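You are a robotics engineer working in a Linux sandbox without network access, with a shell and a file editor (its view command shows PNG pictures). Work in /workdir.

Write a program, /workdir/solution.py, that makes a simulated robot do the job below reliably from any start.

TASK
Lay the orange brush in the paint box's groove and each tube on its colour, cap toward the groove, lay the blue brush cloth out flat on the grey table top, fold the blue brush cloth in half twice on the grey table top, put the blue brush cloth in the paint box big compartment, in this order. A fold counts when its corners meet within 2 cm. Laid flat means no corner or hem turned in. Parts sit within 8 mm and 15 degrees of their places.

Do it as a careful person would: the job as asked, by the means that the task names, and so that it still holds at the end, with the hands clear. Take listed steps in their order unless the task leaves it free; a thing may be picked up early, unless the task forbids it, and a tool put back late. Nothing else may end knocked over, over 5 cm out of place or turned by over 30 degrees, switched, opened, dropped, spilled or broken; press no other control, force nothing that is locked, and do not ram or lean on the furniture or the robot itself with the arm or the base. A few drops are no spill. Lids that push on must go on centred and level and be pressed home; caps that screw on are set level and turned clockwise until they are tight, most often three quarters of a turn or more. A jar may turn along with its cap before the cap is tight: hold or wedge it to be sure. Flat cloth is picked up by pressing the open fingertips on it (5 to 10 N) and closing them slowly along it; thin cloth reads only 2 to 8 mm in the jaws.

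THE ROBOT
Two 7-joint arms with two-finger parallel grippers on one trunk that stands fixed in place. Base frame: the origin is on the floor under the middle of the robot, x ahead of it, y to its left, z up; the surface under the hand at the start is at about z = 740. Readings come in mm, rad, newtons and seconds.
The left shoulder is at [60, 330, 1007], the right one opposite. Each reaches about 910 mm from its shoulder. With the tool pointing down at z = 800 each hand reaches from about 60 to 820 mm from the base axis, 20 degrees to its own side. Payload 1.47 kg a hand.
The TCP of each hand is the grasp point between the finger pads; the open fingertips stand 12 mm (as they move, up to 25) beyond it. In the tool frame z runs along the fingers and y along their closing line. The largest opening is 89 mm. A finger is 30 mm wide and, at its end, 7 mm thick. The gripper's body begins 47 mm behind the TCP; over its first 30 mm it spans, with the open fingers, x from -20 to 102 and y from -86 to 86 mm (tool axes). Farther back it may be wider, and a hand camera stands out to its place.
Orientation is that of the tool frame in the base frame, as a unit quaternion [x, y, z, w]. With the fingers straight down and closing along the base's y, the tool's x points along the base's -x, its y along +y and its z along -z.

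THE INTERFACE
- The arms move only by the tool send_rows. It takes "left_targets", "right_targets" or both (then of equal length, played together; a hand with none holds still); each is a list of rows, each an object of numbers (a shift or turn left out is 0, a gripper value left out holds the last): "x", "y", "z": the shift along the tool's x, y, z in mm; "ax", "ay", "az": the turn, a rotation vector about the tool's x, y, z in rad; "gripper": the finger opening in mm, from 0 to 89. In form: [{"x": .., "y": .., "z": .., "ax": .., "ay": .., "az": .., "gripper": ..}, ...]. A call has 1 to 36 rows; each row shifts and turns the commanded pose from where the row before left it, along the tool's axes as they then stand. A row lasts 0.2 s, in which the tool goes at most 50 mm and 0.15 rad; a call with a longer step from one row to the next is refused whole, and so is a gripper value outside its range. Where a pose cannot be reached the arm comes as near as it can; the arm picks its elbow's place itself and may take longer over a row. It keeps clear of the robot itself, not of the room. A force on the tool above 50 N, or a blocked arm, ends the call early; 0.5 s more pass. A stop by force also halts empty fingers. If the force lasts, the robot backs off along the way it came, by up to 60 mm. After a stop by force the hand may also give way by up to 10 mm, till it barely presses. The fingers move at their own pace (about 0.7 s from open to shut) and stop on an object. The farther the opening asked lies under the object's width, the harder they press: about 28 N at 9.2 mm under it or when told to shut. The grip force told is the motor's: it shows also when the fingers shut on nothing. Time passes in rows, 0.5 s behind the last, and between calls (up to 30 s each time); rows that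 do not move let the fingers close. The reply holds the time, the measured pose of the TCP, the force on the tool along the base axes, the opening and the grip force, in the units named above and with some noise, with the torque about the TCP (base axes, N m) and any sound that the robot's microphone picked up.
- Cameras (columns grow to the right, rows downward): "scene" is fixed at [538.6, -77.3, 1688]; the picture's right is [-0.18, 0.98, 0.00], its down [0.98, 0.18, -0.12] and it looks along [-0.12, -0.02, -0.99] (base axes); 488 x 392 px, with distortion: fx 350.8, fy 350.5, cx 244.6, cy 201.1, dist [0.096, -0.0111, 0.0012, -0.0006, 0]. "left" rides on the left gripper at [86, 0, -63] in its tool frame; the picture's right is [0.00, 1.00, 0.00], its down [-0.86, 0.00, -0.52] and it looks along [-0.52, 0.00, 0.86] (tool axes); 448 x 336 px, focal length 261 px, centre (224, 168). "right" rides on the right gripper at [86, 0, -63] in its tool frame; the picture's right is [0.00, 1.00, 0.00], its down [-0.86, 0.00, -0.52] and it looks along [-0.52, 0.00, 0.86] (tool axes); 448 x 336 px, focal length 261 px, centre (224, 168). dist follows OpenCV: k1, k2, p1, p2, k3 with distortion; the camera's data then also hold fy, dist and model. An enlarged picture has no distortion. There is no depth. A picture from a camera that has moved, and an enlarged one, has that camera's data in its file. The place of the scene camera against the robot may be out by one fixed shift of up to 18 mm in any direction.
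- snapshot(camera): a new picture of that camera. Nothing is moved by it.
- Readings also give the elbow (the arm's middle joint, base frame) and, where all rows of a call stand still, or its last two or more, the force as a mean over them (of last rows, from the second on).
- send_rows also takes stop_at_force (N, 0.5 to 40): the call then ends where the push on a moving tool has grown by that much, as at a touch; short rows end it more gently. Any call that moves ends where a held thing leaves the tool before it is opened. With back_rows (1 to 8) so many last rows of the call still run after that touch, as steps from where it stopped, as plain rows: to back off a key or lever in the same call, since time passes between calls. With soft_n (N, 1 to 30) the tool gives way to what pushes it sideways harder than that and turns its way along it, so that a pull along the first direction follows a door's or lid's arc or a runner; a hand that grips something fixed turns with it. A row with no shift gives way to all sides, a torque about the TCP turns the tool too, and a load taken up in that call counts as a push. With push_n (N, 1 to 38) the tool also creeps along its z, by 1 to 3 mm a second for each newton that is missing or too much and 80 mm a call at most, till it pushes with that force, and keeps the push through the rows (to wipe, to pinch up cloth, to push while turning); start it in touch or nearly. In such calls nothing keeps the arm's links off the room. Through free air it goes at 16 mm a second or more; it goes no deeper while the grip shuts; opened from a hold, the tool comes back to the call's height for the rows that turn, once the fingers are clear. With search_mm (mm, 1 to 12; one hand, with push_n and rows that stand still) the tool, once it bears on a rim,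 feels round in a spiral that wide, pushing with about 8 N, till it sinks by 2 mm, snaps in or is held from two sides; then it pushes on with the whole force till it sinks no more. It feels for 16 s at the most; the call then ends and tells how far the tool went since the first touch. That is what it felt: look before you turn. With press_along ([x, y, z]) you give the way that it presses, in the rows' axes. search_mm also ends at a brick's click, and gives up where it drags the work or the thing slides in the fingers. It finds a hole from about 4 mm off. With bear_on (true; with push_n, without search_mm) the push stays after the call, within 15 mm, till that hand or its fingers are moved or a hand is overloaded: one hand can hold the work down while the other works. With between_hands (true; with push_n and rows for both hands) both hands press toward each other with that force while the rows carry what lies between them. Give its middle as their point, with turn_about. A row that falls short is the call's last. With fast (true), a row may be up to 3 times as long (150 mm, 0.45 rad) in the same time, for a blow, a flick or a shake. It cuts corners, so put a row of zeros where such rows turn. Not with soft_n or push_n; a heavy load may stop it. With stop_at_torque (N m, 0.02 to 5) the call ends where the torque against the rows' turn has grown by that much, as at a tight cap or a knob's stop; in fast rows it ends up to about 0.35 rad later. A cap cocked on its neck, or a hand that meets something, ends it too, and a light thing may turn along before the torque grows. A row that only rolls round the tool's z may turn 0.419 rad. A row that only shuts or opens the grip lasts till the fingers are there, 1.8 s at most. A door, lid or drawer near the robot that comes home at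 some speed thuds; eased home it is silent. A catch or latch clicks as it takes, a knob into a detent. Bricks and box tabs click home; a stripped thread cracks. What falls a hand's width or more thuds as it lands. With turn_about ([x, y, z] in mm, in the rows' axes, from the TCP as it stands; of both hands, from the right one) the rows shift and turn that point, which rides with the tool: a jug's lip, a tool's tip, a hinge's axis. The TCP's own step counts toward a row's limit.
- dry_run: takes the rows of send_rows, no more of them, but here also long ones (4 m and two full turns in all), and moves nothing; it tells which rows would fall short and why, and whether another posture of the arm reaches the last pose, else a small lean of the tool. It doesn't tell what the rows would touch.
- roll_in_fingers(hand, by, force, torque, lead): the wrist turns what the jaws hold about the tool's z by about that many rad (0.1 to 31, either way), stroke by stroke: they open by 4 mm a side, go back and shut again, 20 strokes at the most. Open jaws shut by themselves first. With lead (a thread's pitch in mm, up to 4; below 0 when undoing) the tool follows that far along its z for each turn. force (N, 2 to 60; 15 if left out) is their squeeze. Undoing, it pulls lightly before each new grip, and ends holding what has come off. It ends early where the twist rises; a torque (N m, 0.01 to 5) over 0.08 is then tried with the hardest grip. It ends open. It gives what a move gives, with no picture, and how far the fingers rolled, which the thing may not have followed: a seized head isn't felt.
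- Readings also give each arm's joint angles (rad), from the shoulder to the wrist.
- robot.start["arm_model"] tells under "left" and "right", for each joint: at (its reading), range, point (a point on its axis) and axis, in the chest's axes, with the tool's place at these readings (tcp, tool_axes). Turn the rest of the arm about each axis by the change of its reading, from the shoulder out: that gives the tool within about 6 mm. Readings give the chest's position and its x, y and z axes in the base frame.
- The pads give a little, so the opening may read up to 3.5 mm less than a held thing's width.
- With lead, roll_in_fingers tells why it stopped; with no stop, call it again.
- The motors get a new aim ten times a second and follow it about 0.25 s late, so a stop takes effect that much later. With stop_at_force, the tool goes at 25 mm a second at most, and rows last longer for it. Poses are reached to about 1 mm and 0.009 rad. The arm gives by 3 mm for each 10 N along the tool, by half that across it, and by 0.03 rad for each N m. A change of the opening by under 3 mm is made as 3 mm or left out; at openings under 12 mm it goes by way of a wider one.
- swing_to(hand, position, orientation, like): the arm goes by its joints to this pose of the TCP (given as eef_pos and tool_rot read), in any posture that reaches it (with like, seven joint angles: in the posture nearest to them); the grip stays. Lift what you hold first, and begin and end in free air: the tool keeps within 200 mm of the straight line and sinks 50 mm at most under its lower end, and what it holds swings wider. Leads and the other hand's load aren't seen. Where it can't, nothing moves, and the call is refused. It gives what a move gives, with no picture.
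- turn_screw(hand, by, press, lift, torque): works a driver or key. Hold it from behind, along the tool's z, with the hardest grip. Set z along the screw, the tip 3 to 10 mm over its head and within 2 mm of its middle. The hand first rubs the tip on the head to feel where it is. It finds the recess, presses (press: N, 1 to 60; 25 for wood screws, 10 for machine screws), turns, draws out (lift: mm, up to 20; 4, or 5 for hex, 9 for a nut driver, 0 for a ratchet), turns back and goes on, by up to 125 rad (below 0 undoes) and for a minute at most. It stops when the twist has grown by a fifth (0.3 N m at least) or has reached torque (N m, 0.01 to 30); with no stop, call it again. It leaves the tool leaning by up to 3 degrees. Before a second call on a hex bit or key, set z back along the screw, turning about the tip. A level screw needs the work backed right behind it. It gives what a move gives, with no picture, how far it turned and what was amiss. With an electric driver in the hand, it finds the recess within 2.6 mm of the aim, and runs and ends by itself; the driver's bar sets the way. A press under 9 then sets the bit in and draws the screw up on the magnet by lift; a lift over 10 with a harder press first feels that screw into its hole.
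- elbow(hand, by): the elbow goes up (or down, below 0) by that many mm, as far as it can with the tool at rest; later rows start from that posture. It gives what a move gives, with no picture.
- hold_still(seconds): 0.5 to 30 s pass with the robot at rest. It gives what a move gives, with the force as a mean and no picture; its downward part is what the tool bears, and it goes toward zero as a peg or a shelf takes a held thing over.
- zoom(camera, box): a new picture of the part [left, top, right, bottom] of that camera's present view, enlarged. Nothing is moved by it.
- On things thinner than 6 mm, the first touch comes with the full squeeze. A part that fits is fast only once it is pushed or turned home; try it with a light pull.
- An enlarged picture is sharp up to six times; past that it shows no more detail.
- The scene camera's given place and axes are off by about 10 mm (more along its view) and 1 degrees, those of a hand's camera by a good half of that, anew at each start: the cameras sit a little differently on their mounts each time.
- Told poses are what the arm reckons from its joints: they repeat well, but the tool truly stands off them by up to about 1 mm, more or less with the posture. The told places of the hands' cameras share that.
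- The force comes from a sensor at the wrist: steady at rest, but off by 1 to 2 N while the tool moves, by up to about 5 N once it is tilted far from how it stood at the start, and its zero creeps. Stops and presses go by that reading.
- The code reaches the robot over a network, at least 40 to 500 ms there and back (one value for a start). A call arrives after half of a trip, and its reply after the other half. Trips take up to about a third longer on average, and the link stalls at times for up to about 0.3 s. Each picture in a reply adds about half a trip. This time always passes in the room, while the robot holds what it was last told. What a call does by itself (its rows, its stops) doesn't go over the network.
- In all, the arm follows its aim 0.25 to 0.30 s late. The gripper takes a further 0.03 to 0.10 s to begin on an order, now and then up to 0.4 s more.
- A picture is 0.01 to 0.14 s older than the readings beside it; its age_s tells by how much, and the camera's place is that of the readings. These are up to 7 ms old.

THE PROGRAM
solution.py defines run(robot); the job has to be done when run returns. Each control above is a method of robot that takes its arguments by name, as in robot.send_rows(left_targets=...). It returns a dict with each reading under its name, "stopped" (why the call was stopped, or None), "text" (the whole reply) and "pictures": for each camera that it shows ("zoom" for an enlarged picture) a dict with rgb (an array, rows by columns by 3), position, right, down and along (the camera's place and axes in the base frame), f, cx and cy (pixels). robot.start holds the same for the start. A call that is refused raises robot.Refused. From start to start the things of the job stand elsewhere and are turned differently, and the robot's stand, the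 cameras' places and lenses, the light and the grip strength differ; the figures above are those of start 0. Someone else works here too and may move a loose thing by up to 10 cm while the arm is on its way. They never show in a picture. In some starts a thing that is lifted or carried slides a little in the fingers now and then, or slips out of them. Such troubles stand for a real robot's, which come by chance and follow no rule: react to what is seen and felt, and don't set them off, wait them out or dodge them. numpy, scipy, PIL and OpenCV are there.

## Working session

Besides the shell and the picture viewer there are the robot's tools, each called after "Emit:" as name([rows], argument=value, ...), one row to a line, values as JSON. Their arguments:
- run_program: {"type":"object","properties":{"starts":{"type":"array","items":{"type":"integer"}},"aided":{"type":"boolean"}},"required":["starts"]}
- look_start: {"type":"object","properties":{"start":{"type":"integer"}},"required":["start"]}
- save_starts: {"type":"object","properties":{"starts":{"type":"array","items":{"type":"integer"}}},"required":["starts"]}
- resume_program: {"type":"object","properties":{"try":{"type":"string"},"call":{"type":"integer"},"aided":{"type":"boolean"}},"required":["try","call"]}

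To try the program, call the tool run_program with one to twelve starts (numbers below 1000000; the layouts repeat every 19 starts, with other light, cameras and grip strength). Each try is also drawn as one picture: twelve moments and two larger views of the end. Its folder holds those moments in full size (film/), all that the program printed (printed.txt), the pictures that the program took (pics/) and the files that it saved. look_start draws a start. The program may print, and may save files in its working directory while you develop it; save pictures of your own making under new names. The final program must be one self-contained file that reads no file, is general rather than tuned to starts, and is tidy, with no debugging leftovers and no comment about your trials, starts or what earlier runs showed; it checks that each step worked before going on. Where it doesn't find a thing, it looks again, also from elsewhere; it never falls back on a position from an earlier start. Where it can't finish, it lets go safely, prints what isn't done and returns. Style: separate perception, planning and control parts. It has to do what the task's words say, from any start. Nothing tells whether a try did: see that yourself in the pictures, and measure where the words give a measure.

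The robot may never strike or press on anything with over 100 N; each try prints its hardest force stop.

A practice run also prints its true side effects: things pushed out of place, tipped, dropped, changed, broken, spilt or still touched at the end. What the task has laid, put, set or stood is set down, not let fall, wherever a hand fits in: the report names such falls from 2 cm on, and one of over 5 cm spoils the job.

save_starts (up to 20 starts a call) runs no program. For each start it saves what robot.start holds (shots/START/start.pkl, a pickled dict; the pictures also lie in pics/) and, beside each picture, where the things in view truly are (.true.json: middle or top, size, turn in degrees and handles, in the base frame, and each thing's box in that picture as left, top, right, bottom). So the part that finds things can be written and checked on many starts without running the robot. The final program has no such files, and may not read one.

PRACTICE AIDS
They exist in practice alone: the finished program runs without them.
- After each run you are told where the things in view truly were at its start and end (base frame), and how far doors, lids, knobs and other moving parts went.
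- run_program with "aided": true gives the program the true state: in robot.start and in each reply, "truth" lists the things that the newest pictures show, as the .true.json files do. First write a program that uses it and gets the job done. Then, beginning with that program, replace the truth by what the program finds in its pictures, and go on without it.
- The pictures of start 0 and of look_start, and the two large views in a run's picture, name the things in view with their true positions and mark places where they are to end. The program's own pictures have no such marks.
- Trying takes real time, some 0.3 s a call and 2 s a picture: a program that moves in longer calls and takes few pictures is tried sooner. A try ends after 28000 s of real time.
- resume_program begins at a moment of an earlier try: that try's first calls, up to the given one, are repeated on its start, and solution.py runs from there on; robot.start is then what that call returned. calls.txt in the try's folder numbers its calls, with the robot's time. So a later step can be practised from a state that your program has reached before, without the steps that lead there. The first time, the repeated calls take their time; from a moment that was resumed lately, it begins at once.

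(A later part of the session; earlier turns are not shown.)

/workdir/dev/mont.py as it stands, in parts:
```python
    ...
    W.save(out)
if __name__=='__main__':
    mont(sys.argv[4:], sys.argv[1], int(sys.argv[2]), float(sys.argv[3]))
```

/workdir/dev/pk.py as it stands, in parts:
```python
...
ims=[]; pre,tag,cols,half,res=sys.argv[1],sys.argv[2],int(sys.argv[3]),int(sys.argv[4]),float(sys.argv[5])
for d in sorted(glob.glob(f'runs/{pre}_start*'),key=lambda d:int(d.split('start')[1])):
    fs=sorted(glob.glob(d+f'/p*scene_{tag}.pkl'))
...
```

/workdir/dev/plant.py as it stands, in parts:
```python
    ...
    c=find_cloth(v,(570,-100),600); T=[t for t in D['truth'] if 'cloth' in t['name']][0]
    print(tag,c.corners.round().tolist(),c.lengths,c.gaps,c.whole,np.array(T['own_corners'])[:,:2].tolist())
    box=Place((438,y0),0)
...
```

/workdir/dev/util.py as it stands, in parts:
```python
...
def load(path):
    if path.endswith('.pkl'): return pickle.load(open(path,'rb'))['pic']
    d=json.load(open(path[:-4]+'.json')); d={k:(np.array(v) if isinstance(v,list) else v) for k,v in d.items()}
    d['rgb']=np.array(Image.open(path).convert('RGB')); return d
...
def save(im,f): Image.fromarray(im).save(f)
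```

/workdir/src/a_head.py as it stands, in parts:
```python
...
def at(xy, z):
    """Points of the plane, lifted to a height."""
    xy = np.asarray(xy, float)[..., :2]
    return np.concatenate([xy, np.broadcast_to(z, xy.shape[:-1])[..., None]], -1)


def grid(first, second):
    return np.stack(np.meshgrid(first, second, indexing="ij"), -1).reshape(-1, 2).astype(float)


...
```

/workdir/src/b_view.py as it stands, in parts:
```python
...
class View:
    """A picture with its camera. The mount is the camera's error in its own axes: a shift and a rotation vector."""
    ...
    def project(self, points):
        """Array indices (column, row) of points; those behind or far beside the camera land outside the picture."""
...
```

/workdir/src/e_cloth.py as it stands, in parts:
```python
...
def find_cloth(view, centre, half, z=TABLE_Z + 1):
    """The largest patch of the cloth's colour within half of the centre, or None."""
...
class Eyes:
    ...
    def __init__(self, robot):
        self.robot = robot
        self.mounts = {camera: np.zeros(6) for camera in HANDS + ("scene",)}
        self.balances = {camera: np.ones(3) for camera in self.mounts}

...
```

Emit:
run_program(starts=[0,1,2,3,4,6,7,9,10,11,12,18], aided=true)

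```text
start 0: the program ran to its end; ended at 378 s after 166 calls; force stops 0; side effects: none; picture: runs/018_start0/film.png
truly, at the start (base frame, mm): white small tube middle [548.0, 146.0, 754.0], turned -90.0 degrees; yellow small tube middle [444.0, 14.0, 754.0], turned 90.0 degrees; red small tube middle [548.0, 15.0, 754.0], turned 90.0 degrees; green small tube middle [444.0, 146.0, 754.0], turned -90.0 degrees; blue small tube middle [496.0, 14.0, 754.0], turned 90.0 degrees; black small tube middle [496.0, 146.0, 754.0], turned -90.0 degrees; blue brush cloth middle [714.0, 22.0, 747.0], its own corners [[559.0, 201.0, 751.0], [513.0, -79.0, 741.0], [867.0, -151.0, 741.0], [907.0, 149.0, 741.0]], 100% lying open; grey table top top [573.0, -370.0, 740.0], turned 90.0 degrees; paint box big compartment top [512.0, 80.0, 746.0], turned -90.0 degrees; canvas key middle [441.0, 319.0, 759.0], turned -180.0 degrees; canvas key middle [389.0, 319.0, 759.0], turned -180.0 degrees; paint box middle [438.0, 80.0, 753.0], turned -90.0 degrees; canvas key middle [493.0, 319.0, 759.0], turned -180.0 degrees; canvas key middle [337.0, 319.0, 759.0], turned -180.0 degrees; key rest middle [415.0, 355.0, 748.0], turned -90.0 degrees; canvas key middle [441.0, 399.0, 759.0], turned -180.0 degrees
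truly, at the end (base frame, mm): white small tube middle [323.0, 185.0, 754.0], turned -4.0 degrees; yellow small tube middle [325.0, 142.0, 754.0], turned -4.0 degrees; red small tube middle [325.0, 99.0, 754.0], turned -4.0 degrees; green small tube middle [323.0, 59.0, 754.0], turned 0.0 degrees; blue small tube middle [323.0, 15.0, 754.0], turned 0.0 degrees; black small tube middle [324.0, -26.0, 754.0], turned 4.0 degrees; orange brush middle [398.0, 82.0, 752.0], turned -90.0 degrees; blue brush cloth middle [509.0, 86.0, 752.0], its own corners [[434.0, 7.0, 750.0], [433.0, 22.0, 747.0], [473.0, 22.0, 750.0], [452.0, 4.0, 747.0]], 23% lying open; grey table top top [573.0, -370.0, 740.0], turned 90.0 degrees; paint box big compartment top [512.0, 81.0, 746.0], turned -90.0 degrees; paint box middle [438.0, 81.0, 753.0], turned -90.0 degrees; folded t-shirt middle [385.0, -793.0, 771.0], turned -89.0 degrees; folded t-shirt middle [394.0, -788.0, 750.0], turned -91.0 degrees; canvas key middle [389.0, 319.0, 759.0], turned -180.0 degrees; canvas key middle [441.0, 319.0, 759.0], turned -180.0 degrees; canvas key middle [337.0, 319.0, 759.0], turned -180.0 degrees

start 1: the program ran to its end; ended at 211 s after 81 calls; force stops 0; side effects: none; picture: runs/018_start1/film.png
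truly, at the start (base frame, mm): white small tube middle [548.0, 246.0, 754.0], turned -90.0 degrees; yellow small tube middle [444.0, 114.0, 754.0], turned 90.0 degrees; red small tube middle [548.0, 114.0, 754.0], turned 90.0 degrees; green small tube middle [444.0, 246.0, 754.0], turned -90.0 degrees; blue small tube middle [496.0, 114.0, 754.0], turned 90.0 degrees; black small tube middle [496.0, 246.0, 754.0], turned -90.0 degrees; orange brush middle [589.0, 180.0, 752.0], turned -90.0 degrees; blue brush cloth middle [754.0, 210.0, 745.0], its own corners [[567.0, 351.0, 741.0], [580.0, 63.0, 752.0], [932.0, 63.0, 741.0], [928.0, 365.0, 741.0]], 100% lying open; grey table top top [572.0, -270.0, 740.0], turned 90.0 degrees; paint box big compartment top [512.0, 180.0, 746.0], turned -90.0 degrees; canvas key middle [441.0, 419.0, 759.0], turned -180.0 degrees; canvas key middle [493.0, 419.0, 759.0], turned -180.0 degrees; canvas key middle [389.0, 419.0, 759.0], turned -180.0 degrees; key rest middle [415.0, 455.0, 748.0], turned -90.0 degrees; canvas key middle [337.0, 419.0, 759.0], turned -180.0 degrees; canvas key middle [441.0, 499.0, 759.0], turned 180.0 degrees
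truly, at the end (base frame, mm): white small tube middle [549.0, 256.0, 754.0], turned -90.0 degrees; yellow small tube middle [444.0, 114.0, 754.0], turned 90.0 degrees; red small tube middle [548.0, 114.0, 754.0], turned 90.0 degrees; green small tube middle [444.0, 246.0, 754.0], turned -90.0 degrees; blue small tube middle [496.0, 114.0, 754.0], turned 90.0 degrees; black small tube middle [491.0, 247.0, 754.0], turned -94.0 degrees; orange brush middle [589.0, 180.0, 752.0], turned -90.0 degrees; blue brush cloth middle [506.0, 178.0, 771.0], its own corners [[432.0, 110.0, 770.0], [428.0, 112.0, 764.0], [475.0, 114.0, 764.0], [458.0, 94.0, 757.0]], 24% lying open; grey table top top [572.0, -270.0, 740.0], turned 90.0 degrees; paint box big compartment top [512.0, 180.0, 746.0], turned -90.0 degrees; folded t-shirt middle [385.0, -693.0, 771.0], turned -89.0 degrees; folded t-shirt middle [393.0, -688.0, 750.0], turned -91.0 degrees; paint box middle [438.0, 180.0, 753.0], turned -90.0 degrees; canvas key middle [389.0, 419.0, 759.0], turned -180.0 degrees; canvas key middle [441.0, 419.0, 759.0], turned -180.0 degrees; canvas key middle [337.0, 419.0, 759.0], turned -180.0 degrees

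start 2: the program ran to its end; ended at 221 s after 81 calls; force stops 0; side effects: none; picture: runs/018_start2/film.png
truly, at the start (base frame, mm): white small tube middle [548.0, 246.0, 754.0], turned -90.0 degrees; yellow small tube middle [444.0, 114.0, 754.0], turned 90.0 degrees; red small tube middle [548.0, 114.0, 754.0], turned 90.0 degrees; green small tube middle [444.0, 246.0, 754.0], turned -90.0 degrees; blue small tube middle [496.0, 114.0, 754.0], turned 90.0 degrees; black small tube middle [496.0, 246.0, 754.0], turned -90.0 degrees; orange brush middle [589.0, 180.0, 752.0], turned -90.0 degrees; blue brush cloth middle [725.0, 129.0, 746.0], its own corners [[531.0, 264.0, 764.0], [553.0, -23.0, 741.0], [915.0, -2.0, 741.0], [882.0, 299.0, 741.0]], 100% lying open; grey table top top [573.0, -270.0, 740.0], turned 90.0 degrees; paint box big compartment top [512.0, 180.0, 746.0], turned -90.0 degrees; canvas key middle [389.0, 419.0, 759.0], turned -180.0 degrees; canvas key middle [441.0, 419.0, 759.0], turned -180.0 degrees; canvas key middle [337.0, 419.0, 759.0], turned -180.0 degrees; canvas key middle [493.0, 419.0, 759.0], turned -180.0 degrees; key rest middle [415.0, 455.0, 748.0], turned -90.0 degrees; canvas key middle [389.0, 499.0, 759.0], turned 180.0 degrees
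truly, at the end (base frame, mm): white small tube middle [547.0, 273.0, 754.0], turned -90.0 degrees; yellow small tube middle [443.0, 128.0, 754.0], turned 91.0 degrees; red small tube middle [547.0, 155.0, 754.0], turned 87.0 degrees; green small tube middle [441.0, 260.0, 754.0], turned -89.0 degrees; blue small tube middle [495.0, 129.0, 754.0], turned 91.0 degrees; black small tube middle [489.0, 273.0, 754.0], turned -89.0 degrees; orange brush middle [588.0, 197.0, 752.0], turned -88.0 degrees; blue brush cloth middle [509.0, 189.0, 769.0], its own corners [[428.0, 130.0, 771.0], [434.0, 134.0, 766.0], [403.0, 141.0, 755.0], [422.0, 115.0, 754.0]], 28% lying open; grey table top top [573.0, -270.0, 740.0], turned 90.0 degrees; paint box big compartment top [510.0, 197.0, 746.0], turned -89.0 degrees; folded t-shirt middle [385.0, -693.0, 771.0], turned -89.0 degrees; folded t-shirt middle [393.0, -688.0, 750.0], turned -91.0 degrees; paint box middle [436.0, 196.0, 753.0], turned -89.0 degrees; canvas key middle [389.0, 419.0, 759.0], turned -180.0 degrees; canvas key middle [441.0, 419.0, 759.0], turned -180.0 degrees; canvas key middle [337.0, 419.0, 759.0], turned -180.0 degrees

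start 3: the program ran to its end; ended at 501 s after 226 calls; force stops 0; side effects: none; picture: runs/018_start3/film.png
truly, at the start (base frame, mm): white small tube middle [548.0, 296.0, 754.0], turned -90.0 degrees; yellow small tube middle [444.0, 164.0, 754.0], turned 90.0 degrees; red small tube middle [548.0, 164.0, 754.0], turned 90.0 degrees; green small tube middle [444.0, 296.0, 754.0], turned -90.0 degrees; blue small tube middle [496.0, 164.0, 754.0], turned 90.0 degrees; black small tube middle [496.0, 296.0, 754.0], turned -90.0 degrees; orange brush middle [589.0, 230.0, 752.0], turned -90.0 degrees; blue brush cloth middle [763.0, 214.0, 745.0], its own corners [[576.0, 348.0, 747.0], [597.0, 60.0, 741.0], [928.0, 82.0, 741.0], [923.0, 381.0, 741.0]], 99% lying open; grey table top top [573.0, -220.0, 740.0], turned 90.0 degrees; paint box big compartment top [512.0, 230.0, 746.0], turned -90.0 degrees; paint box middle [438.0, 230.0, 753.0], turned -90.0 degrees; canvas key middle [389.0, 469.0, 759.0], turned -180.0 degrees; canvas key middle [337.0, 469.0, 759.0], turned -180.0 degrees; canvas key middle [441.0, 469.0, 759.0], turned -180.0 degrees; canvas key middle [493.0, 469.0, 759.0], turned -180.0 degrees; key rest middle [415.0, 505.0, 748.0], turned -90.0 degrees
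truly, at the end (base frame, mm): white small tube middle [326.0, 339.0, 754.0], turned -4.0 degrees; yellow small tube middle [325.0, 295.0, 754.0], turned 0.0 degrees; red small tube middle [326.0, 250.0, 754.0], turned -1.0 degrees; green small tube middle [323.0, 208.0, 754.0], turned 0.0 degrees; blue small tube middle [324.0, 167.0, 754.0], turned 3.0 degrees; black small tube middle [324.0, 125.0, 754.0], turned 4.0 degrees; orange brush middle [398.0, 233.0, 752.0], turned -90.0 degrees; blue brush cloth middle [519.0, 249.0, 752.0], its own corners [[431.0, 189.0, 750.0], [445.0, 178.0, 747.0], [432.0, 179.0, 747.0], [441.0, 161.0, 747.0]], 27% lying open; grey table top top [573.0, -220.0, 740.0], turned 90.0 degrees; paint box big compartment top [512.0, 230.0, 746.0], turned -90.0 degrees; folded t-shirt middle [385.0, -643.0, 771.0], turned -89.0 degrees; folded t-shirt middle [393.0, -638.0, 750.0], turned -91.0 degrees; paint box middle [438.0, 230.0, 753.0], turned -90.0 degrees; canvas key middle [389.0, 469.0, 759.0], turned -180.0 degrees; canvas key middle [441.0, 469.0, 759.0], turned -180.0 degrees; canvas key middle [337.0, 469.0, 759.0], turned -180.0 degrees

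start 4: the program ran to its end; ended at 11 s after 4 calls; force stops 0; side effects: none; picture: runs/018_start4/film.png
truly, at the start (base frame, mm): white small tube middle [548.0, 246.0, 754.0], turned -90.0 degrees; yellow small tube middle [444.0, 114.0, 754.0], turned 90.0 degrees; red small tube middle [548.0, 115.0, 754.0], turned 90.0 degrees; green small tube middle [444.0, 246.0, 754.0], turned -90.0 degrees; blue small tube middle [496.0, 114.0, 754.0], turned 90.0 degrees; black small tube middle [496.0, 246.0, 754.0], turned -90.0 degrees; blue brush cloth middle [736.0, 174.0, 746.0], its own corners [[571.0, 346.0, 761.0], [543.0, 53.0, 766.0], [896.0, 6.0, 741.0], [926.0, 307.0, 741.0]], 100% lying open; grey table top top [573.0, -270.0, 740.0], turned 90.0 degrees; paint box big compartment top [512.0, 180.0, 746.0], turned -90.0 degrees; canvas key middle [493.0, 419.0, 759.0], turned -180.0 degrees; canvas key middle [441.0, 419.0, 759.0], turned -180.0 degrees; paint box middle [438.0, 180.0, 753.0], turned -90.0 degrees; canvas key middle [493.0, 499.0, 759.0], turned -180.0 degrees; key rest middle [415.0, 455.0, 748.0], turned -90.0 degrees; canvas key middle [441.0, 499.0, 759.0], turned -180.0 degrees; canvas key middle [337.0, 419.0, 759.0], turned -180.0 degrees
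truly, at the end (base frame, mm): white small tube middle [548.0, 246.0, 754.0], turned -90.0 degrees; yellow small tube middle [444.0, 114.0, 754.0], turned 90.0 degrees; red small tube middle [548.0, 115.0, 754.0], turned 90.0 degrees; green small tube middle [444.0, 246.0, 754.0], turned -90.0 degrees; blue small tube middle [496.0, 114.0, 754.0], turned 90.0 degrees; black small tube middle [496.0, 246.0, 754.0], turned -90.0 degrees; blue brush cloth middle [736.0, 174.0, 746.0], its own corners [[571.0, 346.0, 761.0], [543.0, 53.0, 766.0], [896.0, 6.0, 741.0], [926.0, 307.0, 741.0]], 100% lying open; grey table top top [573.0, -270.0, 740.0], turned 90.0 degrees; paint box big compartment top [512.0, 180.0, 746.0], turned -90.0 degrees; canvas key middle [337.0, 499.0, 759.0], turned -180.0 degrees; canvas key middle [389.0, 499.0, 759.0], turned -180.0 degrees; canvas key middle [441.0, 499.0, 759.0], turned -180.0 degrees; canvas key middle [337.0, 419.0, 759.0], turned -180.0 degrees; canvas key middle [389.0, 419.0, 759.0], turned -180.0 degrees; key rest middle [415.0, 455.0, 748.0], turned -90.0 degrees; canvas key middle [493.0, 499.0, 759.0], turned -180.0 degrees

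start 6: the program ran to its end; ended at 27 s after 9 calls; force stops 0; side effects: none; picture: runs/018_start6/film.png
truly, at the start (base frame, mm): white small tube middle [548.0, 246.0, 754.0], turned -90.0 degrees; yellow small tube middle [444.0, 114.0, 754.0], turned 90.0 degrees; red small tube middle [548.0, 115.0, 754.0], turned 90.0 degrees; green small tube middle [444.0, 246.0, 754.0], turned -90.0 degrees; blue small tube middle [496.0, 114.0, 754.0], turned 90.0 degrees; black small tube middle [496.0, 246.0, 754.0], turned -90.0 degrees; blue brush cloth middle [738.0, 120.0, 745.0], its own corners [[575.0, 291.0, 748.0], [542.0, 3.0, 741.0], [900.0, -44.0, 741.0], [925.0, 257.0, 741.0]], 100% lying open; grey table top top [573.0, -270.0, 740.0], turned 90.0 degrees; paint box big compartment top [512.0, 180.0, 746.0], turned -90.0 degrees; canvas key middle [441.0, 419.0, 759.0], turned -180.0 degrees; canvas key middle [389.0, 419.0, 759.0], turned -180.0 degrees; canvas key middle [493.0, 419.0, 759.0], turned -180.0 degrees; canvas key middle [337.0, 419.0, 759.0], turned -180.0 degrees; key rest middle [415.0, 455.0, 748.0], turned -90.0 degrees; canvas key middle [441.0, 499.0, 759.0], turned -180.0 degrees; canvas key middle [389.0, 499.0, 759.0], turned -180.0 degrees
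truly, at the end (base frame, mm): white small tube middle [548.0, 246.0, 754.0], turned -90.0 degrees; yellow small tube middle [444.0, 114.0, 754.0], turned 90.0 degrees; red small tube middle [548.0, 115.0, 754.0], turned 90.0 degrees; green small tube middle [444.0, 246.0, 754.0], turned -90.0 degrees; blue small tube middle [496.0, 114.0, 754.0], turned 90.0 degrees; black small tube middle [496.0, 246.0, 754.0], turned -90.0 degrees; blue brush cloth middle [738.0, 120.0, 745.0], its own corners [[575.0, 291.0, 748.0], [542.0, 3.0, 741.0], [900.0, -44.0, 741.0], [925.0, 257.0, 741.0]], 100% lying open; grey table top top [573.0, -270.0, 740.0], turned 90.0 degrees; paint box big compartment top [512.0, 180.0, 746.0], turned -90.0 degrees; folded t-shirt middle [385.0, -693.0, 771.0], turned -89.0 degrees; folded t-shirt middle [394.0, -688.0, 750.0], turned -91.0 degrees; paint box middle [438.0, 180.0, 753.0], turned -90.0 degrees; canvas key middle [389.0, 419.0, 759.0], turned -180.0 degrees; canvas key middle [441.0, 419.0, 759.0], turned -180.0 degrees; canvas key middle [337.0, 419.0, 759.0], turned -180.0 degrees; canvas key middle [493.0, 419.0, 759.0], turned -180.0 degrees

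start 7: the program ran to its end; ended at 25 s after 9 calls; force stops 0; side effects: none; picture: runs/018_start7/film.png
truly, at the start (base frame, mm): white small tube middle [548.0, 246.0, 754.0], turned -90.0 degrees; yellow small tube middle [444.0, 114.0, 754.0], turned 90.0 degrees; red small tube middle [548.0, 114.0, 754.0], turned 90.0 degrees; green small tube middle [444.0, 246.0, 754.0], turned -90.0 degrees; blue small tube middle [496.0, 114.0, 754.0], turned 90.0 degrees; black small tube middle [496.0, 246.0, 754.0], turned -90.0 degrees; orange brush middle [589.0, 180.0, 752.0], turned -90.0 degrees; blue brush cloth middle [762.0, 202.0, 745.0], its own corners [[553.0, 308.0, 766.0], [617.0, 20.0, 754.0], [949.0, 104.0, 762.0], [902.0, 383.0, 741.0]], 98% lying open; grey table top top [572.0, -270.0, 740.0], turned 90.0 degrees; paint box big compartment top [512.0, 180.0, 746.0], turned -90.0 degrees; paint box middle [438.0, 180.0, 753.0], turned -90.0 degrees; canvas key middle [389.0, 419.0, 759.0], turned -180.0 degrees; canvas key middle [441.0, 419.0, 759.0], turned -180.0 degrees; canvas key middle [337.0, 419.0, 759.0], turned -180.0 degrees; canvas key middle [493.0, 419.0, 759.0], turned -180.0 degrees; key rest middle [415.0, 455.0, 748.0], turned -90.0 degrees
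truly, at the end (base frame, mm): white small tube middle [548.0, 246.0, 754.0], turned -90.0 degrees; yellow small tube middle [444.0, 114.0, 754.0], turned 90.0 degrees; red small tube middle [548.0, 114.0, 754.0], turned 90.0 degrees; green small tube middle [444.0, 246.0, 754.0], turned -90.0 degrees; blue small tube middle [496.0, 114.0, 754.0], turned 90.0 degrees; black small tube middle [496.0, 246.0, 754.0], turned -90.0 degrees; orange brush middle [589.0, 180.0, 752.0], turned -90.0 degrees; blue brush cloth middle [762.0, 202.0, 745.0], its own corners [[553.0, 308.0, 766.0], [617.0, 20.0, 754.0], [949.0, 104.0, 762.0], [902.0, 383.0, 741.0]], 98% lying open; grey table top top [572.0, -270.0, 740.0], turned 90.0 degrees; paint box big compartment top [512.0, 180.0, 746.0], turned -90.0 degrees; folded t-shirt middle [385.0, -693.0, 771.0], turned -89.0 degrees; folded t-shirt middle [393.0, -688.0, 750.0], turned -91.0 degrees; paint box middle [438.0, 180.0, 753.0], turned -90.0 degrees; canvas key middle [389.0, 419.0, 759.0], turned -180.0 degrees; canvas key middle [441.0, 419.0, 759.0], turned -180.0 degrees; canvas key middle [337.0, 419.0, 759.0], turned -180.0 degrees

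start 9: the program ran to its end; ended at 222 s after 84 calls; force stops 0; side effects: none; picture: runs/018_start9/film.png
truly, at the start (base frame, mm): white small tube middle [548.0, 246.0, 754.0], turned -90.0 degrees; yellow small tube middle [444.0, 114.0, 754.0], turned 90.0 degrees; red small tube middle [548.0, 114.0, 754.0], turned 90.0 degrees; green small tube middle [444.0, 246.0, 754.0], turned -90.0 degrees; blue small tube middle [496.0, 114.0, 754.0], turned 90.0 degrees; black small tube middle [496.0, 246.0, 754.0], turned -90.0 degrees; blue brush cloth middle [726.0, 150.0, 746.0], its own corners [[528.0, 278.0, 756.0], [560.0, -7.0, 741.0], [920.0, 25.0, 741.0], [879.0, 324.0, 741.0]], 100% lying open; grey table top top [573.0, -270.0, 740.0], turned 90.0 degrees; paint box big compartment top [512.0, 180.0, 746.0], turned -90.0 degrees; canvas key middle [493.0, 419.0, 759.0], turned -180.0 degrees; canvas key middle [441.0, 419.0, 759.0], turned -180.0 degrees; paint box middle [438.0, 180.0, 753.0], turned -90.0 degrees; canvas key middle [389.0, 419.0, 759.0], turned -180.0 degrees; key rest middle [415.0, 455.0, 748.0], turned -90.0 degrees; canvas key middle [493.0, 499.0, 759.0], turned 180.0 degrees; canvas key middle [441.0, 499.0, 759.0], turned 180.0 degrees
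truly, at the end (base frame, mm): white small tube middle [548.0, 246.0, 754.0], turned -90.0 degrees; yellow small tube middle [444.0, 114.0, 754.0], turned 90.0 degrees; red small tube middle [548.0, 114.0, 754.0], turned 90.0 degrees; green small tube middle [431.0, 247.0, 754.0], turned -99.0 degrees; blue small tube middle [496.0, 114.0, 754.0], turned 90.0 degrees; black small tube middle [466.0, 254.0, 754.0], turned -112.0 degrees; orange brush middle [589.0, 180.0, 752.0], turned -90.0 degrees; blue brush cloth middle [520.0, 178.0, 770.0], its own corners [[428.0, 182.0, 761.0], [483.0, 91.0, 756.0], [463.0, 81.0, 751.0], [495.0, 178.0, 772.0]], 27% lying open; grey table top top [573.0, -270.0, 740.0], turned 90.0 degrees; paint box big compartment top [512.0, 180.0, 746.0], turned -90.0 degrees; folded t-shirt middle [385.0, -693.0, 771.0], turned -89.0 degrees; folded t-shirt middle [393.0, -688.0, 750.0], turned -91.0 degrees; paint box middle [438.0, 180.0, 753.0], turned -90.0 degrees; canvas key middle [389.0, 419.0, 759.0], turned -180.0 degrees; canvas key middle [441.0, 419.0, 759.0], turned -180.0 degrees; canvas key middle [337.0, 419.0, 759.0], turned -180.0 degrees

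start 10: the program ran to its end; ended at 207 s after 85 calls; force stops 0; side effects: none; picture: runs/018_start10/film.png
truly, at the start (base frame, mm): white small tube middle [548.0, 246.0, 754.0], turned -90.0 degrees; yellow small tube middle [444.0, 114.0, 754.0], turned 90.0 degrees; red small tube middle [548.0, 115.0, 754.0], turned 90.0 degrees; green small tube middle [444.0, 246.0, 754.0], turned -90.0 degrees; blue small tube middle [496.0, 114.0, 754.0], turned 90.0 degrees; black small tube middle [496.0, 246.0, 754.0], turned -90.0 degrees; orange brush middle [589.0, 181.0, 752.0], turned -90.0 degrees; blue brush cloth middle [764.0, 137.0, 744.0], its own corners [[617.0, 311.0, 760.0], [573.0, 25.0, 748.0], [930.0, -21.0, 741.0], [922.0, 274.0, 741.0]], 94% lying open; grey table top top [573.0, -270.0, 740.0], turned 90.0 degrees; paint box big compartment top [512.0, 180.0, 746.0], turned -90.0 degrees; canvas key middle [493.0, 419.0, 759.0], turned -180.0 degrees; canvas key middle [493.0, 499.0, 759.0], turned -180.0 degrees; canvas key middle [389.0, 419.0, 759.0], turned -180.0 degrees; key rest middle [415.0, 455.0, 748.0], turned -90.0 degrees; paint box middle [438.0, 180.0, 753.0], turned -90.0 degrees; canvas key middle [337.0, 419.0, 759.0], turned -180.0 degrees
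truly, at the end (base frame, mm): white small tube middle [548.0, 246.0, 754.0], turned -90.0 degrees; yellow small tube middle [444.0, 114.0, 754.0], turned 90.0 degrees; red small tube middle [548.0, 115.0, 754.0], turned 90.0 degrees; green small tube middle [444.0, 246.0, 754.0], turned -90.0 degrees; blue small tube middle [496.0, 114.0, 754.0], turned 90.0 degrees; black small tube middle [496.0, 246.0, 754.0], turned -90.0 degrees; orange brush middle [589.0, 180.0, 752.0], turned -90.0 degrees; blue brush cloth middle [523.0, 177.0, 770.0], its own corners [[441.0, 103.0, 764.0], [459.0, 109.0, 750.0], [441.0, 105.0, 760.0], [430.0, 103.0, 759.0]], 27% lying open; grey table top top [573.0, -270.0, 740.0], turned 90.0 degrees; paint box big compartment top [512.0, 180.0, 746.0], turned -90.0 degrees; folded t-shirt middle [385.0, -693.0, 771.0], turned -89.0 degrees; folded t-shirt middle [394.0, -688.0, 750.0], turned -91.0 degrees; paint box middle [438.0, 180.0, 753.0], turned -90.0 degrees; canvas key middle [389.0, 419.0, 759.0], turned -180.0 degrees; canvas key middle [441.0, 419.0, 759.0], turned -180.0 degrees; canvas key middle [337.0, 419.0, 759.0], turned -180.0 degrees

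start 11: the program ran to its end; ended at 201 s after 85 calls; force stops 0; side effects: none; picture: runs/018_start11/film.png
truly, at the start (base frame, mm): white small tube middle [548.0, 246.0, 754.0], turned -90.0 degrees; yellow small tube middle [444.0, 114.0, 754.0], turned 90.0 degrees; red small tube middle [548.0, 115.0, 754.0], turned 90.0 degrees; green small tube middle [444.0, 246.0, 754.0], turned -90.0 degrees; blue small tube middle [496.0, 114.0, 754.0], turned 90.0 degrees; black small tube middle [496.0, 246.0, 754.0], turned -90.0 degrees; orange brush middle [589.0, 181.0, 752.0], turned -90.0 degrees; blue brush cloth middle [758.0, 189.0, 745.0], its own corners [[555.0, 305.0, 762.0], [613.0, 12.0, 763.0], [921.0, 68.0, 741.0], [907.0, 366.0, 741.0]], 96% lying open; grey table top top [573.0, -270.0, 740.0], turned 90.0 degrees; paint box big compartment top [512.0, 180.0, 746.0], turned -90.0 degrees; long stretcher bar middle [275.0, 760.0, 757.0], turned 90.0 degrees; canvas key middle [337.0, 499.0, 759.0], turned -180.0 degrees; canvas key middle [389.0, 499.0, 759.0], turned -180.0 degrees; canvas key middle [441.0, 499.0, 759.0], turned -180.0 degrees; canvas key middle [337.0, 419.0, 759.0], turned -180.0 degrees; key rest middle [415.0, 455.0, 748.0], turned -90.0 degrees
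truly, at the end (base frame, mm): white small tube middle [548.0, 246.0, 754.0], turned -90.0 degrees; yellow small tube middle [444.0, 114.0, 754.0], turned 90.0 degrees; red small tube middle [548.0, 115.0, 754.0], turned 90.0 degrees; green small tube middle [444.0, 246.0, 754.0], turned -90.0 degrees; blue small tube middle [496.0, 114.0, 754.0], turned 90.0 degrees; black small tube middle [496.0, 244.0, 754.0], turned -91.0 degrees; orange brush middle [589.0, 181.0, 752.0], turned -90.0 degrees; blue brush cloth middle [520.0, 177.0, 769.0], its own corners [[437.0, 118.0, 767.0], [455.0, 106.0, 761.0], [420.0, 115.0, 759.0], [431.0, 97.0, 757.0]], 27% lying open; grey table top top [573.0, -270.0, 740.0], turned 90.0 degrees; paint box big compartment top [512.0, 180.0, 746.0], turned -90.0 degrees; folded t-shirt middle [385.0, -693.0, 771.0], turned -89.0 degrees; folded t-shirt middle [394.0, -688.0, 750.0], turned -91.0 degrees; paint box middle [438.0, 180.0, 753.0], turned -90.0 degrees; canvas key middle [389.0, 419.0, 759.0], turned -180.0 degrees; canvas key middle [441.0, 419.0, 759.0], turned -180.0 degrees; canvas key middle [337.0, 419.0, 759.0], turned -180.0 degrees

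start 12: the program ran to its end; ended at 399 s after 195 calls; force stops 0; side effects: none; picture: runs/018_start12/film.png
truly, at the start (base frame, mm): white small tube middle [548.0, 246.0, 754.0], turned -90.0 degrees; yellow small tube middle [444.0, 114.0, 754.0], turned 90.0 degrees; red small tube middle [548.0, 115.0, 754.0], turned 90.0 degrees; green small tube middle [444.0, 246.0, 754.0], turned -90.0 degrees; blue small tube middle [496.0, 114.0, 754.0], turned 90.0 degrees; black small tube middle [496.0, 246.0, 754.0], turned -90.0 degrees; blue brush cloth middle [730.0, 127.0, 746.0], its own corners [[560.0, 292.0, 754.0], [538.0, 4.0, 741.0], [897.0, -32.0, 741.0], [912.0, 270.0, 741.0]], 100% lying open; grey table top top [573.0, -270.0, 740.0], turned 90.0 degrees; paint box big compartment top [512.0, 180.0, 746.0], turned -90.0 degrees; canvas key middle [389.0, 419.0, 759.0], turned -180.0 degrees; canvas key middle [337.0, 419.0, 759.0], turned -180.0 degrees; paint box middle [438.0, 180.0, 753.0], turned -90.0 degrees; canvas key middle [441.0, 419.0, 759.0], turned -180.0 degrees; canvas key middle [493.0, 419.0, 759.0], turned -180.0 degrees; key rest middle [415.0, 455.0, 748.0], turned -90.0 degrees; canvas key middle [389.0, 499.0, 759.0], turned -180.0 degrees
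truly, at the end (base frame, mm): white small tube middle [325.0, 290.0, 754.0], turned -4.0 degrees; yellow small tube middle [325.0, 247.0, 754.0], turned 0.0 degrees; red small tube middle [324.0, 203.0, 754.0], turned 0.0 degrees; green small tube middle [325.0, 161.0, 754.0], turned 0.0 degrees; blue small tube middle [325.0, 118.0, 754.0], turned 4.0 degrees; black small tube middle [325.0, 76.0, 754.0], turned 3.0 degrees; orange brush middle [398.0, 183.0, 752.0], turned -90.0 degrees; blue brush cloth middle [507.0, 198.0, 753.0], its own corners [[433.0, 126.0, 767.0], [431.0, 136.0, 747.0], [471.0, 136.0, 750.0], [426.0, 114.0, 749.0]], 24% lying open; grey table top top [573.0, -270.0, 740.0], turned 90.0 degrees; paint box big compartment top [512.0, 181.0, 746.0], turned -90.0 degrees; folded t-shirt middle [385.0, -693.0, 771.0], turned -89.0 degrees; folded t-shirt middle [394.0, -688.0, 750.0], turned -91.0 degrees; paint box middle [438.0, 181.0, 753.0], turned -90.0 degrees; canvas key middle [389.0, 419.0, 759.0], turned -180.0 degrees; canvas key middle [441.0, 419.0, 759.0], turned -180.0 degrees; canvas key middle [337.0, 419.0, 759.0], turned -180.0 degrees

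start 18: the program ran to its end; ended at 196 s after 83 calls; force stops 1, the hardest at 50 N; side effects: none; picture: runs/018_start18/film.png
truly, at the start (base frame, mm): white small tube middle [548.0, 196.0, 754.0], turned -90.0 degrees; yellow small tube middle [444.0, 64.0, 754.0], turned 90.0 degrees; red small tube middle [548.0, 65.0, 754.0], turned 90.0 degrees; green small tube middle [444.0, 196.0, 754.0], turned -90.0 degrees; blue small tube middle [496.0, 64.0, 754.0], turned 90.0 degrees; black small tube middle [496.0, 196.0, 754.0], turned -90.0 degrees; blue brush cloth middle [724.0, 151.0, 747.0], its own corners [[533.0, 292.0, 759.0], [552.0, 1.0, 768.0], [908.0, 12.0, 741.0], [888.0, 314.0, 741.0]], 100% lying open; grey table top top [573.0, -320.0, 740.0], turned 90.0 degrees; paint box big compartment top [512.0, 130.0, 746.0], turned -90.0 degrees; paint box middle [438.0, 130.0, 753.0], turned -90.0 degrees; canvas key middle [441.0, 369.0, 759.0], turned -180.0 degrees; canvas key middle [389.0, 369.0, 759.0], turned -180.0 degrees; canvas key middle [493.0, 369.0, 759.0], turned -180.0 degrees; canvas key middle [337.0, 369.0, 759.0], turned -180.0 degrees; key rest middle [415.0, 405.0, 748.0], turned -90.0 degrees; canvas key middle [441.0, 449.0, 759.0], turned -180.0 degrees
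truly, at the end (base frame, mm): white small tube middle [548.0, 196.0, 754.0], turned -90.0 degrees; green small tube middle [444.0, 196.0, 754.0], turned -90.0 degrees; black small tube middle [496.0, 196.0, 754.0], turned -90.0 degrees; orange brush middle [589.0, 131.0, 752.0], turned -90.0 degrees; blue brush cloth middle [512.0, 84.0, 766.0], its own corners [[470.0, 24.0, 758.0], [401.0, -75.0, 741.0], [614.0, -40.0, 761.0], [644.0, 147.0, 745.0]], 58% lying open; grey table top top [573.0, -320.0, 740.0], turned 90.0 degrees; paint box big compartment top [512.0, 130.0, 746.0], turned -90.0 degrees; folded t-shirt middle [385.0, -743.0, 771.0], turned -89.0 degrees; paint box middle [438.0, 130.0, 753.0], turned -90.0 degrees; folded t-shirt middle [394.0, -738.0, 750.0], turned -91.0 degrees; canvas key middle [389.0, 369.0, 759.0], turned -180.0 degrees; canvas key middle [441.0, 369.0, 759.0], turned -180.0 degrees; canvas key middle [337.0, 369.0, 759.0], turned -180.0 degrees; canvas key middle [493.0, 369.0, 759.0], turned -180.0 degrees; yellow t-shirt middle [644.0, -480.0, 775.0], its own corners (two of the hem, then the upper outer ends) [[564.0, -475.0, 742.0], [639.0, -457.0, 741.0], [661.0, -578.0, 741.0], [584.0, -407.0, 743.0]], the middle of its top edge [736.0, -532.0, 742.0], 17% lying open; key rest middle [415.0, 405.0, 748.0], turned -90.0 degrees
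```

```bash
cd /workdir; cat > dev/s.sh <<'E'
#!/bin/bash
# s.sh run 'keep-regex' [width]
for d in $(ls -d runs/$1_start* | awk -F'start' '{print $2" "$0}' | sort -n | cut -d' ' -f2); do echo "== ${d#runs/}"; grep -E "$2" $d/log.txt | sed -E "s/'//g; s/, /,/g; s/ +/ /g; s/np.float64//g" | cut -c1-${3:-170}; done
E
chmod +x dev/s.sh; dev/s.sh 018 'NOTE|misfit|STOP|SHORT|Error|line [0-9]+, in (survey|stow)|TRUE.*: \(' | sed -E 's/TRUE \[\[.*\]\]/T/'
```

```text
== 018_start0
NOTE (18,1,110,0,37,7,1,110,0.6,42)
misfit 0.7482217462663785 [436.4 80.4] 0.0014759191511500912
NOTE openings [2.4,2.4]
T 763.0 0.48 {03: (11,25),12: (32,32)}
NOTE openings [6.8]
T 778.0 0.24 {01: (24,30),02: (40,42),03: (6,19),12: (39,39),13: (30,30),23: (40,40)}
NOTE openings [6.8]
T 778.0 0.23 {01: (15,15),02: (42,42),03: (18,18),12: (40,40),13: (26,26),23: (28,28)}
== 018_start1
NOTE (35,1,110,0,37,7,1,110,0.6,42)
misfit 0.7494546497621983 [437.8 180.2] 0.0037700822031954666
NOTE openings [2.6,2.6]
 SHORT right hand out of reach,approached as far as the arm can: row 5 (row 5: the arm would meet the robots body; short by 9.0 mm and 0.0 rad)
T 761.0 0.48 {03: (6,20),12: (47,47)}
NOTE openings [8.3]
T 784.0 0.25 {01: (27,31),02: (42,44),03: (11,19),12: (47,47),13: (37,37),23: (37,38)}
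NOTE openings [6.4]
T 796.0 0.24 {01: (4,7),02: (43,44),03: (31,33),12: (47,47),13: (35,36),23: (26,27)}
== 018_start2
NOTE (50,1,110,0,37,7,1,110,0.6,46)
misfit 0.6322089504552469 [436.7 180.3] -0.0009368347253154359
NOTE openings [2.5,2.5]
T 763.0 0.49 {03: (9,20),12: (58,58)}
NOTE openings [8.4]
T 769.0 0.31 {01: (59,62),02: (75,78),12: (33,33),13: (47,47),23: (68,68)}
NOTE openings [5.3]
T 791.0 0.28 {01: (7,9),02: (27,32),03: (16,23),12: (32,34),13: (22,25),23: (32,32)}
== 018_start3
NOTE (65,1,110,0,37,7,1,110,0.6,46)
misfit 0.6913736376093773 [436.3 229.8] -0.0006215983435979761
NOTE openings [2.3,2.3]
T 760.0 0.53 {03: (8,9),12: (14,14)}
NOTE openings [7.6]
T 772.0 0.29 {01: (43,49),02: (42,47),03: (79,83),12: (14,14),13: (36,36),23: (42,42)}
NOTE openings [4.6]
T 777.0 0.27 {01: (18,18),02: (10,10),03: (30,30),12: (13,13),13: (17,17),23: (20,20)}
== 018_start4
NOTE (35,0,110,0,37,7,0,110,0.6,42)
 print("misfit",job.survey(),job.box.xy,job.box.yaw)
 File "solution.py",line 1096,in survey
AttributeError: NoneType object has no attribute to_base
== 018_start6
NOTE (50,0,110,0,37,7,0,110,0.6,42)
 print("misfit",job.survey(),job.box.xy,job.box.yaw)
 File "solution.py",line 1096,in survey
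AttributeError: NoneType object has no attribute to_base
== 018_start7
NOTE (65,0,110,0,37,7,0,110,0.6,46)
 print("misfit",job.survey(),job.box.xy,job.box.yaw)
 File "solution.py",line 1096,in survey
AttributeError: NoneType object has no attribute to_base
== 018_start9
NOTE (35,1,110,0.4,37,7,1,100,0.6,42)
misfit 0.7347364586981198 [437.7 180.3] -0.00012779377480867443
NOTE openings [2.5,2.5]
T 759.0 0.48 {03: (41,41),12: (12,21)}
NOTE openings [2.5]
T 795.0 0.31 {03: (94,95),12: (24,24),13: (96,98)}
NOTE openings [2.5]
T 806.0 0.27 {03: (67,68),12: (22,23),13: (88,89)}
== 018_start10
NOTE (50,1,110,0.4,37,7,1,100,0.6,46)
misfit 0.6876654367146181 [437.3 179.8] -0.0005873479046689242
NOTE openings [2.2,2.2]
T 761.0 0.54 {03: (9,18),12: (17,17)}
NOTE openings [6.3]
T 777.0 0.29 {01: (21,22),02: (28,29),03: (17,18),12: (17,17),13: (32,32),23: (29,29)}
NOTE openings [5.9]
T 788.0 0.27 {01: (19,24),02: (2,4),03: (11,12),12: (18,21),13: (30,31),23: (11,11)}
== 018_start11
NOTE (65,1,110,0.4,37,7,1,120,0.6,42)
misfit 0.8228096065654021 [437.3 180.7] -9.260489600321827e-05
NOTE openings [2.5,2.5]
 SHORT right hand out of reach,approached as far as the arm can: row 6 (row 6: the arm would meet the robots body; short by 8.0 mm and 0.017 rad)
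T 758.0 0.54 {03: (12,14),12: (40,40)}
NOTE openings [8.6]
T 776.0 0.3 {01: (18,18),02: (27,27),03: (21,21),12: (38,38),13: (35,35),23: (40,40)}
NOTE openings [3.6]
T 785.0 0.27 {01: (22,22),02: (17,19),03: (22,24),12: (36,36),13: (26,26),23: (21,21)}
== 018_start12
NOTE (50,1,130,0.4,37,7,1,120,0.6,46)
misfit 0.7182409066140183 [436.6 181. ] 0.0030969533407976223
NOTE openings [2.6,2.6]
T 762.0 0.46 {03: (26,33),12: (35,35)}
NOTE openings [6.7]
T 780.0 0.25 {01: (22,28),02: (40,43),03: (8,20),12: (39,39),13: (27,27),23: (48,48)}
NOTE openings [3.8]
T 786.0 0.24 {01: (10,22),02: (39,43),03: (14,23),12: (40,40),13: (23,23),23: (50,50)}
== 018_start18
NOTE (80,1,110,0.4,37,7,1,110,0.8,42)
misfit 0.6521991515455685 [437.1 131.2] 0.003528890393834033
NOTE openings [0.0,0.0]
 STOP stopped in row 6 (right hand): the force on the tool passed its limit at 50 N (the readings are from after the stop) (hand on the other arm)
NOTE openings [1.5]
NOTE openings [2.0]
```

```bash
cd /workdir && cat > dev/cv.py <<'E'
import sys,glob,pickle
exec(''.join(open(f).read() for f in sorted(glob.glob('src/[a-e]_*.py'))))
from PIL import Image
def loadv(f):
    D=pickle.load(open(f,'rb')); cam=f.split('/')[-1].split('_')[1]
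    return View(cam,D['pic'],D['mounts'][cam],D['balances'][cam]),D['truth']
def top(v,c,hx,hy,res=1.0,z=743,gain=True):
    xs=np.arange(c[0]+hx,c[0]-hx,-res); ys=np.arange(c[1]+hy,c[1]-hy,-res)
    P=at(grid(xs,ys),z).reshape(len(xs),len(ys),3); uv=v.project(P).astype(np.float32)
    im=cv2.remap(v.rgb,uv[...,0],uv[...,1],cv2.INTER_CUBIC)
    return np.ascontiguousarray(np.clip(im,0,255).astype(np.uint8)),lambda p:(int((c[1]+hy-p[1])/res),int((c[0]+hx-p[0])/res))
def sheet(ims,cols,out='v/a.png'):
    h=min(i.shape[0] for i in ims); w=min(i.shape[1] for i in ims); ims=[i[:h,:w] for i in ims]
    while len(ims)%cols: ims.append(ims[0]*0)
    Image.fromarray(np.vstack([np.hstack(ims[i:i+cols]) for i in range(0,len(ims),cols)])).save(out)
def runs(pre): return sorted(glob.glob(f'runs/{pre}_start*'),key=lambda d:int(d.split('start')[1]))
if __name__=='__main__':
    # cv.py run glob index cols hx hy res
    pre,g,k,cols,hx,hy,res=sys.argv[1:8]; ims=[]
    for d in runs(pre):
        fs=sorted(glob.glob(d+'/p*_'+g+'.pkl'))
        try: f=fs[int(k)]
        except IndexError: continue
        v,T=loadv(f); t=[x for x in T or [] if x['name']=='blue brush cloth']; c=find_cloth(v,v.position[:2],400)
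        if c is None: continue
        im,px=top(v,c.centre,int(hx),int(hy),float(res))
        for p in c.corners: cv2.circle(im,px(p),2,(255,0,255),-1)
        for i,p in enumerate(t[0]['own_corners'] if t else []): cv2.circle(im,px(p),2,[(255,0,0),(0,160,0),(255,255,0),(0,0,0)][i],-1)
        cv2.putText(im,d.split('start')[1],(3,12),0,0.45,(255,0,255)); ims.append(im)
    sheet(ims,int(cols))
E
ls runs/018_start1 | tr '\n' ' '; python dev/cv.py 018 'right_fold-experiment' 1 3 135 195 1.0; dev/s.sh 018 'CLOTH|TRUE|still' 130 | sed -n 1,22p
```

```text
calls.txt film film.png log.txt p002_scene_survey-experiment.pkl p004_right_survey-experiment.pkl p006_right_survey-experiment.pkl p009_left_survey-experiment.pkl p011_left_survey-experiment.pkl p013_left_survey-experiment.pkl p015_left_survey-experiment.pkl p017_left_see_cloth-uncover.pkl p019_left_slide_cloth-uncover.pkl p020_right_slide_cloth-uncover.pkl p028_left_see_layout-experiment.pkl p030_left_see_cloth-lay_flat.pkl p032_left_slide_cloth-lay_flat.pkl p033_right_slide_cloth-lay_flat.pkl p042_right_see_cloth-lay_flat.pkl p044_left_fold-experiment.pkl p045_right_fold-experiment.pkl p055_right_fold-experiment.pkl p057_right_fold-experiment.pkl p066_right_fold-experiment.pkl p069_left_put_in_box-experiment.pkl p080_left_see_layout-put_in_box.pkl p081_left_experiment.pkl pics printed.txt solution.py == 018_start0
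CLOTH [[557,212],[510,-79],[867,-151],[907,153]] len [295.2 364.5 306.4 354.7] gaps [6.9 4.2 3.2 3.7] area 0.945 True
TRUE [[559,201,751],[513,-79,741],[867,-151,741],[907,149,741]] 772.0 1.0 {}
still there [False,True]
CLOTH [[649,138],[653,-169],[936,-168],[932,122]] len [306.8 282.8 290.2 283. ] gaps [5.4 3.1 1.2 1.4] area 0.741 True
TRUE [[652,134,741],[652,-168,741],[937,-168,663],[937,130,672]] 753.0 0.82 {}
still there [True,True]
CLOTH [[261,-98],[258,-399],[621,-411],[624,-105]] len [300.5 363.6 306. 363. ] gaps [4.8 1.7 4.2 3.1] area 0.971 True
TRUE [[263,-102,741],[258,-400,741],[620,-411,741],[626,-108,741]] 744.0 1.0 {}
still there [True,True]
CLOTH [[273,-97],[254,-397],[413,-420],[438,-116]] len [300.7 160.5 305.2 166.3] gaps [2.1 2.3 2.4 0.6] area 0.436 True
TRUE [[276,-100,741],[255,-399,741],[287,-400,744],[287,-102,763]] 763.0 0.48 {03: (11,25),12: (32,32)}
still there [False]
CLOTH [[267,-261],[253,-428],[413,-417],[434,-272]] len [167.4 161.2 146.2 167.5] gaps [3.1 6.1 1.4 3.6] area 0.226 True
TRUE [[263,-417,759],[257,-394,741],[296,-395,744],[267,-422,741]] 778.0 0.24 {01: (24,30),02: (40,42),03: (6,19),12: (39,39),13: 
still there False
CLOTH [[438,163],[430,0],[604,16],[599,171]] len [162.9 175. 154.5 160.6] gaps [3.4 6.6 2.7 1.5] area 0.233 True
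TRUE [[434,7,750],[433,22,747],[473,22,750],[452,4,747]] 778.0 0.23 {01: (15,15),02: (42,42),03: (18,18),12: (40,40),13: (26,26),2
== 018_start1
CLOTH [[565,367],[579,53],[934,63],[929,369]] len [314.3 355.3 306. 364. ] gaps [37.4 8.4 3.3 2.6] area 0.954 False
TRUE [[567,351,741],[580,63,752],[932,63,741],[928,365,741]] 770.0 1.0 {}
still there [False,True]
```

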